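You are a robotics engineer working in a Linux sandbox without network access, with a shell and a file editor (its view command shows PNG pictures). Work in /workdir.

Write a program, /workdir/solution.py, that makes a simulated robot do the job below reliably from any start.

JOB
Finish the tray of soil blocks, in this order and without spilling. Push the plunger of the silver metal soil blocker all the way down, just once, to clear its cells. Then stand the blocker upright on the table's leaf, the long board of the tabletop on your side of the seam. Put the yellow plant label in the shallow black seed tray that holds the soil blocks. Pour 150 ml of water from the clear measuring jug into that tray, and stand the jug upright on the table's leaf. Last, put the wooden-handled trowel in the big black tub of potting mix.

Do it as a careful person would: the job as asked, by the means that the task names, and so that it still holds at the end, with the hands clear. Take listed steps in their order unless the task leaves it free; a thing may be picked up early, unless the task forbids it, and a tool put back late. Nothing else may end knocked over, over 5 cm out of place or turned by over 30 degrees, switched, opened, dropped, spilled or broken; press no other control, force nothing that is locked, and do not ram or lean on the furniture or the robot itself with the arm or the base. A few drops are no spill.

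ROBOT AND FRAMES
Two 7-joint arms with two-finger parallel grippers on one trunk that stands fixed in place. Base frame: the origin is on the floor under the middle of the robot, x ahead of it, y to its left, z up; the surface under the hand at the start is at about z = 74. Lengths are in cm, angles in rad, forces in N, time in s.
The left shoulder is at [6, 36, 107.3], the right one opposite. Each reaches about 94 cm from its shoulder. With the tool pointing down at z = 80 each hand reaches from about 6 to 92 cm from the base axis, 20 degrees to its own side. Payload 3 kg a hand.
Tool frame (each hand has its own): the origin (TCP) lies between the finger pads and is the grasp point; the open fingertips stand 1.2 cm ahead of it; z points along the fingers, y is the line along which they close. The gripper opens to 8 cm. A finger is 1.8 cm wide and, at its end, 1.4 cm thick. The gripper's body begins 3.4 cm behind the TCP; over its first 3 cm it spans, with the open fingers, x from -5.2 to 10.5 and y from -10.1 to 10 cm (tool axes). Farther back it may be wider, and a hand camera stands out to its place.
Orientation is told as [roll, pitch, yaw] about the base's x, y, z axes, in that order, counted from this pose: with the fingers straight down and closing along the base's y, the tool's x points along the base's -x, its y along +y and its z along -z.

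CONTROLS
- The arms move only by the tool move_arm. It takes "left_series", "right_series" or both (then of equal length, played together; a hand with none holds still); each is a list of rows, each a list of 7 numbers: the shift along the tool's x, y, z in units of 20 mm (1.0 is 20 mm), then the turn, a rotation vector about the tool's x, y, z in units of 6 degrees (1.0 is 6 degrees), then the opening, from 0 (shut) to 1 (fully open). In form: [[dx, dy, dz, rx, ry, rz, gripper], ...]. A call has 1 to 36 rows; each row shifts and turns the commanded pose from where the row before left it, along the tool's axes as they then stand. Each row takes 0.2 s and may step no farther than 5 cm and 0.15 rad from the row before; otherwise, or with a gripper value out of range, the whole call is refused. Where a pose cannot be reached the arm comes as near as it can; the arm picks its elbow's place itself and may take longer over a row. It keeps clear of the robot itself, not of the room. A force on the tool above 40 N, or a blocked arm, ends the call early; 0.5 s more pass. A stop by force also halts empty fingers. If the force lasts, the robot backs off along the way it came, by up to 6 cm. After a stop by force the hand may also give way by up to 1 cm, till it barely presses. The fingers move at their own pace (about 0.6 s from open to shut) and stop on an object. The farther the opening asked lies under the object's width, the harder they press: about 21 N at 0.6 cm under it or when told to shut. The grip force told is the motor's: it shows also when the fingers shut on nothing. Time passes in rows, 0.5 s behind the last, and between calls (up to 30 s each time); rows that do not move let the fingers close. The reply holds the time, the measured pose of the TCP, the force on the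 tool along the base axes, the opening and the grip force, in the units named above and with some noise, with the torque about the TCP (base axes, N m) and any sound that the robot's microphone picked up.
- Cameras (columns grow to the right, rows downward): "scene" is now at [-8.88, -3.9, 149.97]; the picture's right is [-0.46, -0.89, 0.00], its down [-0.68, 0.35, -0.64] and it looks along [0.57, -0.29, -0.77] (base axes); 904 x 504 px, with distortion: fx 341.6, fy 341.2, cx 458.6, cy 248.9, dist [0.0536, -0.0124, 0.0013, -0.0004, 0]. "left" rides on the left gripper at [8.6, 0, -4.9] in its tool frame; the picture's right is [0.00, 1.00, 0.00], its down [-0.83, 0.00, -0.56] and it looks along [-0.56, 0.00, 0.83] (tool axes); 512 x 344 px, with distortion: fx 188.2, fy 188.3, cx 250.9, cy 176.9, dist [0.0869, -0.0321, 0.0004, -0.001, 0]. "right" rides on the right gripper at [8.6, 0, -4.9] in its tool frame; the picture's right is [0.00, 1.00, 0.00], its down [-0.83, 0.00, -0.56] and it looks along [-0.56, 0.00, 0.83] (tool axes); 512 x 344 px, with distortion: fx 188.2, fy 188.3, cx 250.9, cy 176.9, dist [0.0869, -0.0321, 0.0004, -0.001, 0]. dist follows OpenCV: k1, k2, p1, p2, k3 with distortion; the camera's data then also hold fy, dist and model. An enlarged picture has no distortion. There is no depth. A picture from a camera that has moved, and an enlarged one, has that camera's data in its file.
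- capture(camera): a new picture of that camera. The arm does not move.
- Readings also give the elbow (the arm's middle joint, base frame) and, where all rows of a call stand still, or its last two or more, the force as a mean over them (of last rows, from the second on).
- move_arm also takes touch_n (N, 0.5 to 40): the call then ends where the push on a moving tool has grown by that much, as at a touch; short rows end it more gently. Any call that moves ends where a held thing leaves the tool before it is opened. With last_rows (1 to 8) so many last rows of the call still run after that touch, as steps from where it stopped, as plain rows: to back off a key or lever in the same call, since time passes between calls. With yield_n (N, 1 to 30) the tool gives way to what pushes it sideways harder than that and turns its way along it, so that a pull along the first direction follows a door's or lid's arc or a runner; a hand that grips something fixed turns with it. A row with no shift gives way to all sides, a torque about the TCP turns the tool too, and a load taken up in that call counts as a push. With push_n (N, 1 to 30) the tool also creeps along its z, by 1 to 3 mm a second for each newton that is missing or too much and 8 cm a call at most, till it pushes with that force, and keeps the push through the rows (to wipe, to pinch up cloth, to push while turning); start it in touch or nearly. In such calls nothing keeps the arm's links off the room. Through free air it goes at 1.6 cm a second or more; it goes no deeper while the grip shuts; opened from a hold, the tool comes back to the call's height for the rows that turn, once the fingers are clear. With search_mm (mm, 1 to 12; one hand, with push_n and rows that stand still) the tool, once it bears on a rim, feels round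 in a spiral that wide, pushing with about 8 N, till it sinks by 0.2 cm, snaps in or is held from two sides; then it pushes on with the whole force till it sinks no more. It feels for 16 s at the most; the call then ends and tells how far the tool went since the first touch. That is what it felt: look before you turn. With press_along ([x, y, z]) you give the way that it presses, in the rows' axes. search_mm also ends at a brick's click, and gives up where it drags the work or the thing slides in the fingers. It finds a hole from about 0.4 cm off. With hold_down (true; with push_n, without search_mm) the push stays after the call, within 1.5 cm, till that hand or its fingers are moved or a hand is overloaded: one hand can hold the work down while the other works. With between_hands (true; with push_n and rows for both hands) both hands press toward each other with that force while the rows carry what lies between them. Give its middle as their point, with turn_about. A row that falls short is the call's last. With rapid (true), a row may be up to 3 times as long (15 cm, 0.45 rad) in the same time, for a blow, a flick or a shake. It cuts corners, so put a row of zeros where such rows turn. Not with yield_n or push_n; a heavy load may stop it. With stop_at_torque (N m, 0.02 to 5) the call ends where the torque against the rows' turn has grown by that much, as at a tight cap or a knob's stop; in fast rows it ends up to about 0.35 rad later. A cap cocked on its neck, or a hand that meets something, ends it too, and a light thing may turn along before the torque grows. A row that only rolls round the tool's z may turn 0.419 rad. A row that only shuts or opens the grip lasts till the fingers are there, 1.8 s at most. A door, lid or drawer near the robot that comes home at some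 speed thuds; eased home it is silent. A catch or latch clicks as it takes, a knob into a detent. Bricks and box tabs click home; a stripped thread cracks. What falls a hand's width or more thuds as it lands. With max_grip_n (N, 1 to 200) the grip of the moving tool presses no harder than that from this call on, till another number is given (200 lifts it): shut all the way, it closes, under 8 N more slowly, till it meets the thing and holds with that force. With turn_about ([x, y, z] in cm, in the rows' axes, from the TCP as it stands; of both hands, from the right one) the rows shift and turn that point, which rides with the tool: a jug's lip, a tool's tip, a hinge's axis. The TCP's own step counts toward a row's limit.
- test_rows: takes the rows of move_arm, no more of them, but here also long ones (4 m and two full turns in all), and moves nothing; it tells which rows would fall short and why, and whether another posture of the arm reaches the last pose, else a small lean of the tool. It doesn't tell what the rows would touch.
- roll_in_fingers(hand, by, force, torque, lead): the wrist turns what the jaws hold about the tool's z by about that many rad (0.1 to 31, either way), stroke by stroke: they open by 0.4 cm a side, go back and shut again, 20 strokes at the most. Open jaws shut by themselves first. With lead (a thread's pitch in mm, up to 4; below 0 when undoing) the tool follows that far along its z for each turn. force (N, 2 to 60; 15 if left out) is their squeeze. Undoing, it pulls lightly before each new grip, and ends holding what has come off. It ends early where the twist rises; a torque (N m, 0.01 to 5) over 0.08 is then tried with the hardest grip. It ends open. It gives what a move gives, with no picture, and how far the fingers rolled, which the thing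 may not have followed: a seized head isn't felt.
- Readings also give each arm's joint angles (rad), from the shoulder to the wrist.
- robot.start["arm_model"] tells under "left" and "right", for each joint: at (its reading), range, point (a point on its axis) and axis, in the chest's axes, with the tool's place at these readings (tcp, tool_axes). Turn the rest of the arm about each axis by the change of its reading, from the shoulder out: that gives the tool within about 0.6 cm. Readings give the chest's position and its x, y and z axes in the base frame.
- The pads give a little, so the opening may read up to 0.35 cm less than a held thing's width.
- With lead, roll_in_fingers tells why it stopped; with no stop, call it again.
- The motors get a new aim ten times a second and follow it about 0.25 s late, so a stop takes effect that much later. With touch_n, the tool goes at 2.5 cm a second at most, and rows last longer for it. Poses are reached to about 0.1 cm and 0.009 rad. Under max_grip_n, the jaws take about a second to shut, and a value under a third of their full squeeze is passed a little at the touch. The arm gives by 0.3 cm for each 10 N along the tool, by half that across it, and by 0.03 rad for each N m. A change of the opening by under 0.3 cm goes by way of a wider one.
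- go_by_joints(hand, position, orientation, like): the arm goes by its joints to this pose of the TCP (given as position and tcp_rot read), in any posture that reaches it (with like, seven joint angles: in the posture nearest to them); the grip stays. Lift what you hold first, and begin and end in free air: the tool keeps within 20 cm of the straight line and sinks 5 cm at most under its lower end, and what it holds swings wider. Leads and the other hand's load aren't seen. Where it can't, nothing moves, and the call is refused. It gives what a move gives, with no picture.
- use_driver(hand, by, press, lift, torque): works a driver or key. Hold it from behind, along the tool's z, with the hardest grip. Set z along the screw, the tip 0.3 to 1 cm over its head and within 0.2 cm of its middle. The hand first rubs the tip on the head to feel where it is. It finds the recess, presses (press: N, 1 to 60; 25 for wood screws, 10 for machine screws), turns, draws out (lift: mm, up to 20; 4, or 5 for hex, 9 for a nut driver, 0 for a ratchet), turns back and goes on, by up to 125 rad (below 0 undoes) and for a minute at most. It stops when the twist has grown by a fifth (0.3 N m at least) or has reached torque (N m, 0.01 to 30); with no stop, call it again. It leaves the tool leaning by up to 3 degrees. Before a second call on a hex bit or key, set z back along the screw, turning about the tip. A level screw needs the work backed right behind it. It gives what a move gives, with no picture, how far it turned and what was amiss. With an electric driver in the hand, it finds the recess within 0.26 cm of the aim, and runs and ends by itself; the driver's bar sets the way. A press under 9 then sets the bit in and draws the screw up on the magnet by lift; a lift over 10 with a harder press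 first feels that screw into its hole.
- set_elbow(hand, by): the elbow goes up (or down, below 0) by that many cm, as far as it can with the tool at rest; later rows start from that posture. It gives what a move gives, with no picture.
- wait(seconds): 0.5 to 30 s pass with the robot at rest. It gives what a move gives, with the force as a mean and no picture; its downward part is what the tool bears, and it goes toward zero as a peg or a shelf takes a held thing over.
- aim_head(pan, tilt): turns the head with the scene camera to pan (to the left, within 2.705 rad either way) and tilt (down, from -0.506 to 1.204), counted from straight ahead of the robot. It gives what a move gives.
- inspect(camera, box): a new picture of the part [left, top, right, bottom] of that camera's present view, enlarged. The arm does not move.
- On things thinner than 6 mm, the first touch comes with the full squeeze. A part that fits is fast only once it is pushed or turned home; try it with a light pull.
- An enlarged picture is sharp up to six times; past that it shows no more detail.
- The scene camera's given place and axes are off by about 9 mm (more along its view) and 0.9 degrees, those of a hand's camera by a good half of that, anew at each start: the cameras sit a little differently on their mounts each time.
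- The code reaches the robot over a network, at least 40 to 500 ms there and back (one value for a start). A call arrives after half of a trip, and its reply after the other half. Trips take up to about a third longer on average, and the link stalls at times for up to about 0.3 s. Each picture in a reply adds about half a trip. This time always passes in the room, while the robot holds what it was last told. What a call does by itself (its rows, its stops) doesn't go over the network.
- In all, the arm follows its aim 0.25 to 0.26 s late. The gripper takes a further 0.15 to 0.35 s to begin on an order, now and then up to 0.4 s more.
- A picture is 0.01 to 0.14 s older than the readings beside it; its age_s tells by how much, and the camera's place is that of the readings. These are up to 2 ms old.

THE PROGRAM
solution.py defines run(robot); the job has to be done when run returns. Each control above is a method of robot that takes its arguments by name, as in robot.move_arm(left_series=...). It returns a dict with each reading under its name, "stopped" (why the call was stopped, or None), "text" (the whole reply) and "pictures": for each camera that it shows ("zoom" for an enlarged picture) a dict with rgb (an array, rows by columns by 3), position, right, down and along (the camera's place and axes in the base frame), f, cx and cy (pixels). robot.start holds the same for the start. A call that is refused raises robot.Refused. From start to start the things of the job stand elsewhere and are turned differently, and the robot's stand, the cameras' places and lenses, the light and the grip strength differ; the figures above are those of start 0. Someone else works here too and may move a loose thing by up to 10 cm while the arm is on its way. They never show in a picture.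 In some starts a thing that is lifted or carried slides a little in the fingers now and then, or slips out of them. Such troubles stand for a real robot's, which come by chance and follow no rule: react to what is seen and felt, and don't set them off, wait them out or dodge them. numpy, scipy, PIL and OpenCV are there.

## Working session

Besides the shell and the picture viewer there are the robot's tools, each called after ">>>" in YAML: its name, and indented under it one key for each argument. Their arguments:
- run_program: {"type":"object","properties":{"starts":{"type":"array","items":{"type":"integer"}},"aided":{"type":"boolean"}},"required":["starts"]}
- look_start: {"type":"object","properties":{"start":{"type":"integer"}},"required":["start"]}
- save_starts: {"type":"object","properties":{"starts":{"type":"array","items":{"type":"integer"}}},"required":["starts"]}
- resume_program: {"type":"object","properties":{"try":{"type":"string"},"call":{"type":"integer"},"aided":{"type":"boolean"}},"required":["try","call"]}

Start 0 reads:
time_s: 0.0
left_position: [57.51, 17.64, 119.86]
left_tcp_rot: [0.0, 0.0, 0.0]
left_contact_force: [-0.4, 0.5, 1.3]
left_moment: [0.02, 0.02, -0.02]
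left_finger_gap: 7.98
left_gripper_force: 0.1
left_joint angles: [0.257, -0.051, 0.084, 1.799, 0.003, 1.391, 0.339]
left_elbow: [12.05, 33.52, 139.37]
right_position: [49.72, -27.77, 119.37]
right_tcp_rot: [0.0, 0.0, 0.0]
right_contact_force: [0.2, -0.2, 0.4]
right_moment: [0.03, 0.02, 0.01]
right_finger_gap: 8.0
right_gripper_force: 0.0
right_joint angles: [0.096, -0.367, 0.077, 2.14, 0.028, 1.367, 0.161]
right_elbow: [2.21, -35.93, 139.63]
chest position: [0.0, 0.01, 107.29]
chest axes: [[1.0, 0.0, 0.0], [0.0, 1.0, 0.0], [0.0, 0.0, 1.0]]
head pan, tilt: [-0.478, 0.88]
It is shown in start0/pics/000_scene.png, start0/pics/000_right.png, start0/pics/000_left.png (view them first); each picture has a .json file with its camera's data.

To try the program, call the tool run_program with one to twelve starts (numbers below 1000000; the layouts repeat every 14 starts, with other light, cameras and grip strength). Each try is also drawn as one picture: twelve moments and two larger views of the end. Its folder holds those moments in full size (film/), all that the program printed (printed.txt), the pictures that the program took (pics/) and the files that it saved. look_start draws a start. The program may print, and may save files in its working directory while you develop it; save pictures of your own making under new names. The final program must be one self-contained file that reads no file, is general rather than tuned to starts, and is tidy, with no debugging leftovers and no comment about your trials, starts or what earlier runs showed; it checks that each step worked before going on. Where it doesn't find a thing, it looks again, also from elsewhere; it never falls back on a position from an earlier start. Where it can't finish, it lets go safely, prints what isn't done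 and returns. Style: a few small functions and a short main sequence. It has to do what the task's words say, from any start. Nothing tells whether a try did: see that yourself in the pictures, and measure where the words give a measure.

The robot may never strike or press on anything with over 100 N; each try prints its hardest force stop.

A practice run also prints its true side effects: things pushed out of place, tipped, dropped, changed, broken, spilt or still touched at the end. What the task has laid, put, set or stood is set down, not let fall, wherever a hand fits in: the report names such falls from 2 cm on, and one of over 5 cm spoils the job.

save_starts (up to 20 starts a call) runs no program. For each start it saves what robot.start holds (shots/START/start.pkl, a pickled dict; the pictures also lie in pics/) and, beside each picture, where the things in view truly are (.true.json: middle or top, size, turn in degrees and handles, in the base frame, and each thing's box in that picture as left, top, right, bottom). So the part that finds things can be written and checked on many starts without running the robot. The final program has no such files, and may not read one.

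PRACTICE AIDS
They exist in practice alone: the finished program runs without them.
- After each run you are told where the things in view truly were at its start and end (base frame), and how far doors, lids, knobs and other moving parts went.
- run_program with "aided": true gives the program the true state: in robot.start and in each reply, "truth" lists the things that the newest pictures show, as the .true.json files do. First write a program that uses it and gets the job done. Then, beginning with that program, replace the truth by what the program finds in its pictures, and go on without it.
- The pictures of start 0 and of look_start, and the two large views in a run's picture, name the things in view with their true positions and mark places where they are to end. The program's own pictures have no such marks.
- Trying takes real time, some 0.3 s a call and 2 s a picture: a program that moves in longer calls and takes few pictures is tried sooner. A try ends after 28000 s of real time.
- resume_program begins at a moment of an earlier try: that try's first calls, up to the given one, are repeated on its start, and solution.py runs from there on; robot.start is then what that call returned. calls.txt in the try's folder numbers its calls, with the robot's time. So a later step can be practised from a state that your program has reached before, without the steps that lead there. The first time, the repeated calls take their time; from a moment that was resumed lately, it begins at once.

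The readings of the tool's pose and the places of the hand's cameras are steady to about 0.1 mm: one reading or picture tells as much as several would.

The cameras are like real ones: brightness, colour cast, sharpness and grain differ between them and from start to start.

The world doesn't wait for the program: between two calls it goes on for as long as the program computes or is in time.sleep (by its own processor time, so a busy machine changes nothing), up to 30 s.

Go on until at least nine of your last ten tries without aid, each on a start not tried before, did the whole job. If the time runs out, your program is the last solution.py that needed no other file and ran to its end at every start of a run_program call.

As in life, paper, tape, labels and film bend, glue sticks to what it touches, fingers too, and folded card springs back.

```bash
cd /workdir; ls -laR . | head -50; cat start0/pics/*.json; nproc; free -g; python3 -c "import cv2, scipy, numpy; print(cv2.__version__, scipy.__version__, numpy.__version__)"; python3 --version; pip list 2>/dev/null
```

```text
.:
total 16
drwxr-xr-x  4 agent agent 4096 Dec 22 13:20 .
drwxr-xr-x 22 root  root  4096 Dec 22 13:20 ..
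drwxr-xr-x  2 agent agent 4096 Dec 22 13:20 pics
drwxr-xr-x  3 agent agent 4096 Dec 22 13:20 start0

./pics:
total 8
drwxr-xr-x 2 agent agent 4096 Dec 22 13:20 .
drwxr-xr-x 4 agent agent 4096 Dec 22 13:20 ..

./start0:
total 12
drwxr-xr-x 3 agent agent 4096 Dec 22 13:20 .
drwxr-xr-x 4 agent agent 4096 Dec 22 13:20 ..
drwxr-xr-x 2 agent agent 4096 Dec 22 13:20 pics

./start0/pics:
total 1156
drwxr-xr-x 2 agent agent   4096 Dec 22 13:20 .
drwxr-xr-x 3 agent agent   4096 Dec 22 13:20 ..
-rw-r--r-- 1 agent agent    270 Jan  1  1970 000_left.json
-rw-r--r-- 1 agent agent 260147 Jan  1  1970 000_left.png
-rw-r--r-- 1 agent agent    272 Jan  1  1970 000_right.json
-rw-r--r-- 1 agent agent 252795 Jan  1  1970 000_right.png
-rw-r--r-- 1 agent agent    274 Jan  1  1970 000_scene.json
-rw-r--r-- 1 agent agent 643825 Jan  1  1970 000_scene.png
{"position": [48.96, 17.59, 124.69], "right": [0.0012, 1.0, 0.0017], "down": [0.8272, -0.002, 0.5619], "along": [0.5619, 0.0008, -0.8272], "f": 188.2, "cx": 250.9, "cy": 176.9, "fy": 188.3, "dist": [0.0869, -0.0321, 0.0004, -0.001, 0], "model": "radial", "age_s": 0.033}{"position": [41.16, -27.71, 124.32], "right": [0.0012, 1.0, 0.0015], "down": [0.8273, -0.0018, 0.5617], "along": [0.5617, 0.0006, -0.8273], "f": 188.2, "cx": 250.9, "cy": 176.9, "fy": 188.3, "dist": [0.0869, -0.0321, 0.0004, -0.001, 0], "model": "radial", "age_s": 0.031}{"position": [-8.88, -3.9, 149.97], "right": [-0.4602, -0.8878, 0.0], "down": [-0.6846, 0.3548, -0.6368], "along": [0.5654, -0.293, -0.7711], "f": 341.6, "cx": 458.6, "cy": 248.9, "fy": 341.2, "dist": [0.0536, -0.0124, 0.0013, -0.0004, 0], "model": "radial", "age_s": 0.048}2
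               total        used        free      shared  buff/cache   available
Mem:               3           0           3           0           0           3
Swap:              0           0           0
4.12.0 1.16.1 2.3.5
Python 3.13.15
```

View /workdir/start0/pics/000_scene.png

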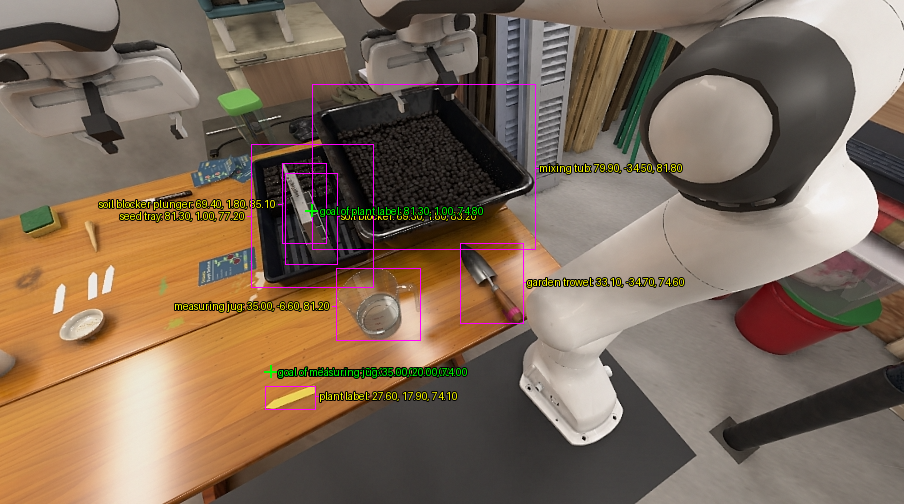

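View /workdir/start0/pics/000_right.png

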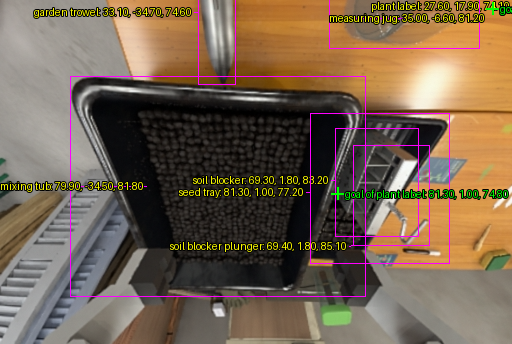

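View /workdir/start0/pics/000_left.png

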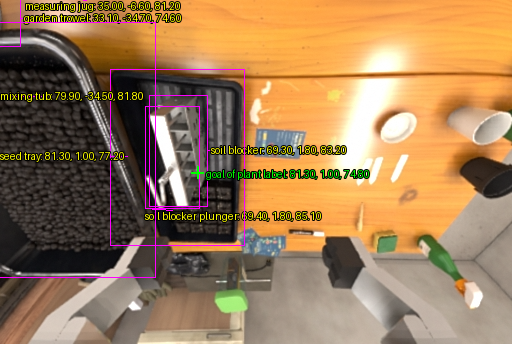

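>>> save_starts:
  starts: [0,1,2,3,4,5,6,7,8,9,10,11,12,13,14,15,16,17,18,19]

```text
shots/0: start.pkl, pics/000_scene.true.json, pics/000_right.true.json, pics/000_left.true.json
shots/1: start.pkl, pics/000_scene.true.json, pics/000_right.true.json, pics/000_left.true.json
shots/2: start.pkl, pics/000_scene.true.json, pics/000_right.true.json, pics/000_left.true.json
shots/3: start.pkl, pics/000_scene.true.json, pics/000_right.true.json, pics/000_left.true.json
shots/4: start.pkl, pics/000_scene.true.json, pics/000_right.true.json, pics/000_left.true.json
shots/5: start.pkl, pics/000_scene.true.json, pics/000_right.true.json, pics/000_left.true.json
shots/6: start.pkl, pics/000_scene.true.json, pics/000_right.true.json, pics/000_left.true.json
shots/7: start.pkl, pics/000_scene.true.json, pics/000_right.true.json, pics/000_left.true.json
shots/8: start.pkl, pics/000_scene.true.json, pics/000_right.true.json, pics/000_left.true.json
shots/9: start.pkl, pics/000_scene.true.json, pics/000_right.true.json, pics/000_left.true.json
shots/10: start.pkl, pics/000_scene.true.json, pics/000_right.true.json, pics/000_left.true.json
shots/11: start.pkl, pics/000_scene.true.json, pics/000_right.true.json, pics/000_left.true.json
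shots/12: start.pkl, pics/000_scene.true.json, pics/000_right.true.json, pics/000_left.true.json
shots/13: start.pkl, pics/000_scene.true.json, pics/000_right.true.json, pics/000_left.true.json
shots/14: start.pkl, pics/000_scene.true.json, pics/000_right.true.json, pics/000_left.true.json
shots/15: start.pkl, pics/000_scene.true.json, pics/000_right.true.json, pics/000_left.true.json
shots/16: start.pkl, pics/000_scene.true.json, pics/000_right.true.json, pics/000_left.true.json
shots/17: start.pkl, pics/000_scene.true.json, pics/000_right.true.json, pics/000_left.true.json
shots/18: start.pkl, pics/000_scene.true.json, pics/000_right.true.json, pics/000_left.true.json
shots/19: start.pkl, pics/000_scene.true.json, pics/000_right.true.json, pics/000_left.true.json
```

```bash
cd /workdir; ls shots/0/pics; cat shots/0/pics/000_scene.true.json; echo; python3 -c "
import pickle
s=pickle.load(open('shots/0/start.pkl','rb'))
for k,v in s.items():
    if k=='pictures':
        for c,p in v.items(): print(c,{a:(b if a!='rgb' else b.shape) for a,b in p.items()})
    else: print(repr(k),repr(v))
"
```

```text
000_left.json
000_left.png
000_left.true.json
000_right.json
000_right.png
000_right.true.json
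000_scene.json
000_scene.png
000_scene.true.json
{"time_s": 0.0, "things": [{"name": "soil blocker plunger", "centre": [69.4, 1.8, 85.1], "handles": [[69.3, 1.8, 100.2]], "moves": "slides", "axis": [0.0, 0.0, -1.0], "now": -0.0, "shut_open": [0.0, 5.3], "box": [282, 163, 326, 243]}, {"name": "soil blocker", "centre": [69.3, 1.8, 83.2], "size": [21.1, 5.4, 17.4], "yaw": -180.0, "tilt": 0, "foot_top_z": [74.5, 91.9], "box": [285, 173, 337, 264]}, {"name": "table leaf", "top": [35.0, 20.0, 74.0], "size": [26.0, 124.0], "yaw": -180.0}, {"name": "plant label", "centre": [27.6, 17.9, 74.1], "size": [10.0, 1.8, 0.2], "yaw": -97.0, "tilt": 0, "foot_top_z": [74.0, 74.2], "box": [265, 386, 315, 409]}, {"name": "seed tray", "centre": [81.3, 1.0, 77.2], "size": [54.3, 27.4, 6.4], "yaw": 176.0, "tilt": 0, "foot_top_z": [74.0, 80.4], "box": [251, 144, 373, 287]}, {"name": "measuring jug", "centre": [35.0, -6.6, 81.2], "size": [17.3, 12.0, 14.5], "yaw": -108.0, "tilt": 0, "foot_top_z": [74.0, 88.5], "handles": [[32.5, -14.2, 82.0]], "box": [336, 268, 420, 340]}, {"name": "garden trowel", "centre": [33.1, -34.7, 74.6], "size": [6.2, 3.9, 30.0], "yaw": -90.0, "tilt": 84, "foot_top_z": [71.1, 78.1], "box": [460, 243, 523, 323]}, {"name": "mixing tub", "centre": [79.9, -34.5, 81.8], "size": [66.7, 50.7, 15.6], "yaw": 178.0, "tilt": 0, "foot_top_z": [74.0, 89.6], "box": [312, 84, 535, 249]}]}
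'stopped' None
'text' 'time_s: 0.0\nleft_position: [57.51, 17.64, 119.86]\nleft_tcp_rot: [0.0, 0.0, 0.0]\nleft_contact_force: [-0.4, 0.5, 1.3]\nleft_moment: [0.02, 0.02, -0.02]\nleft_finger_gap: 7.98\nleft_gripper_force: 0.1\nleft_joint angles: [0.257, -0.051, 0.084, 1.799, 0.003, 1.391, 0.339]\nleft_elbow: [12.05, 33.52, 139.37]\nright_position: [49.72, -27.77, 119.37]\nright_tcp_rot: [0.0, 0.0, 0.0]\nright_contact_force: [0.2, -0.2, 0.4]\nright_moment: [0.03, 0.02, 0.01]\nright_finger_gap: 8.0\nright_gripper_force: 0.0\nright_joint angles: [0.096, -0.367, 0.077, 2.14, 0.028, 1.367, 0.161]\nright_elbow: [2.21, -35.93, 139.63]\nchest position: [0.0, 0.01, 107.29]\nchest axes: [[1.0, 0.0, 0.0], [0.0, 1.0, 0.0], [0.0, 0.0, 1.0]]\nhead pan, tilt: [-0.478, 0.88]'
'time_s' 0.0
'left_position' [57.51, 17.64, 119.86]
'left_tcp_rot' [0.0, 0.0, 0.0]
'left_contact_force' [-0.4, 0.5, 1.3]
'left_moment' [0.02, 0.02, -0.02]
'left_finger_gap' 7.98
'left_gripper_force' 0.1
'left_joint angles' [0.257, -0.051, 0.084, 1.799, 0.003, 1.391, 0.339]
'left_elbow' [12.05, 33.52, 139.37]
'right_position' [49.72, -27.77, 119.37]
'right_tcp_rot' [0.0, 0.0, 0.0]
'right_contact_force' [0.2, -0.2, 0.4]
'right_moment' [0.03, 0.02, 0.01]
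'right_finger_gap' 8.0
'right_gripper_force' 0.0
'right_joint angles' [0.096, -0.367, 0.077, 2.14, 0.028, 1.367, 0.161]
'right_elbow' [2.21, -35.93, 139.63]
'chest position' [0.0, 0.01, 107.29]
'chest axes' [[1.0, 0.0, 0.0], [0.0, 1.0, 0.0], [0.0, 0.0, 1.0]]
'head pan, tilt' [-0.478, 0.88]
scene {'position': array([ -8.88,  -3.9 , 149.97]), 'right': array([-0.4602, -0.8878,  0.    ]), 'down': array([-0.6846,  0.3548, -0.6368]), 'along': array([ 0.5654, -0.293 , -0.7711]), 'f': 341.6, 'cx': 458.6, 'cy': 248.9, 'fy': 341.2, 'dist': array([ 0.0536, -0.0124,  0.0013, -0.0004,  0.    ]), 'model': 'radial', 'age_s': 0.048, 'rgb': (504, 904, 3)}
right {'position': array([ 41.16, -27.71, 124.32]), 'right': array([0.0012, 1.    , 0.0015]), 'down': array([ 0.8273, -0.0018,  0.5617]), 'along': array([ 5.617e-01,  6.000e-04, -8.273e-01]), 'f': 188.2, 'cx': 250.9, 'cy': 176.9, 'fy': 188.3, 'dist': array([ 0.0869, -0.0321,  0.0004, -0.001 ,  0.    ]), 'model': 'radial', 'age_s': 0.031, 'rgb': (344, 512, 3)}
left {'position': array([ 48.96,  17.59, 124.69]), 'right': array([0.0012, 1.    , 0.0017]), 'down': array([ 0.8272, -0.002 ,  0.5619]), 'along': array([ 5.619e-01,  8.000e-04, -8.272e-01]), 'f': 188.2, 'cx': 250.9, 'cy': 176.9, 'fy': 188.3, 'dist': array([ 0.0869, -0.0321,  0.0004, -0.001 ,  0.    ]), 'model': 'radial', 'age_s': 0.033, 'rgb': (344, 512, 3)}
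'arm_model' {'left': {'at': [0.25639, -0.05027, 0.08395, 1.79996, 0.00419, 1.39173, 0.33947], 'range': [[-2.86234, 2.86234], [-1.72788, 1.72788], [-2.86234, 2.86234], [0.10472, 3.03687], [-2.86234, 2.86234], [-0.57596, 3.12414], [-3.64774, 2.07694]], 'point': [[6.0, 36.0, 0.0], [6.0, 36.0, 0.0], [4.46, 36.4, 31.56], [12.23, 33.65, 31.97], [49.23, 20.55, 33.25], [49.23, 20.55, 33.25], [57.53, 17.62, 22.56]], 'axis': [[0.0, 0.0, -1.0], [0.2536, 0.9673, 0.0], [0.0486, -0.0127, -0.9987], [0.3337, 0.9427, 0.0042], [-0.9279, 0.3277, 0.178], [0.333, 0.9429, 0.0001], [-0.0001, 0.0, 1.0]], 'slides': [False, False, False, False, False, False, False], 'tcp': [57.53, 17.62, 12.56], 'tool_axes': [[-1.0, 0.0001, -0.0001], [0.0001, 1.0, 0.0], [0.0001, 0.0, -1.0]]}, 'right': {'at': [0.09529, -0.36634, 0.07679, 2.1396, 0.0281, 1.36729, 0.16144], 'range': [[-2.86234, 2.86234], [-1.72788, 1.72788], [-2.86234, 2.86234], [0.10472, 3.03687], [-2.86234, 2.86234], [-0.57596, 3.12414], [-3.64774, 2.07694]], 'point': [[6.0, -36.0, 0.0], [6.0, -36.0, 0.0], [-5.27, -37.08, 29.5], [2.32, -35.72, 32.45], [41.04, -29.18, 32.77], [41.04, -29.18, 32.77], [49.73, -27.76, 22.07]], 'axis': [[0.0, 0.0, 1.0], [-0.0952, 0.9955, 0.0], [-0.3566, -0.0341, 0.9336], [-0.1662, 0.9857, -0.0275], [0.9667, 0.1573, -0.202], [-0.1607, 0.987, 0.0], [0.0001, 0.0, -1.0]], 'slides': [False, False, False, False, False, False, False], 'tcp': [49.73, -27.76, 12.07], 'tool_axes': [[-1.0, 0.0, -0.0001], [0.0, 1.0, 0.0], [0.0001, 0.0, -1.0]]}}
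```

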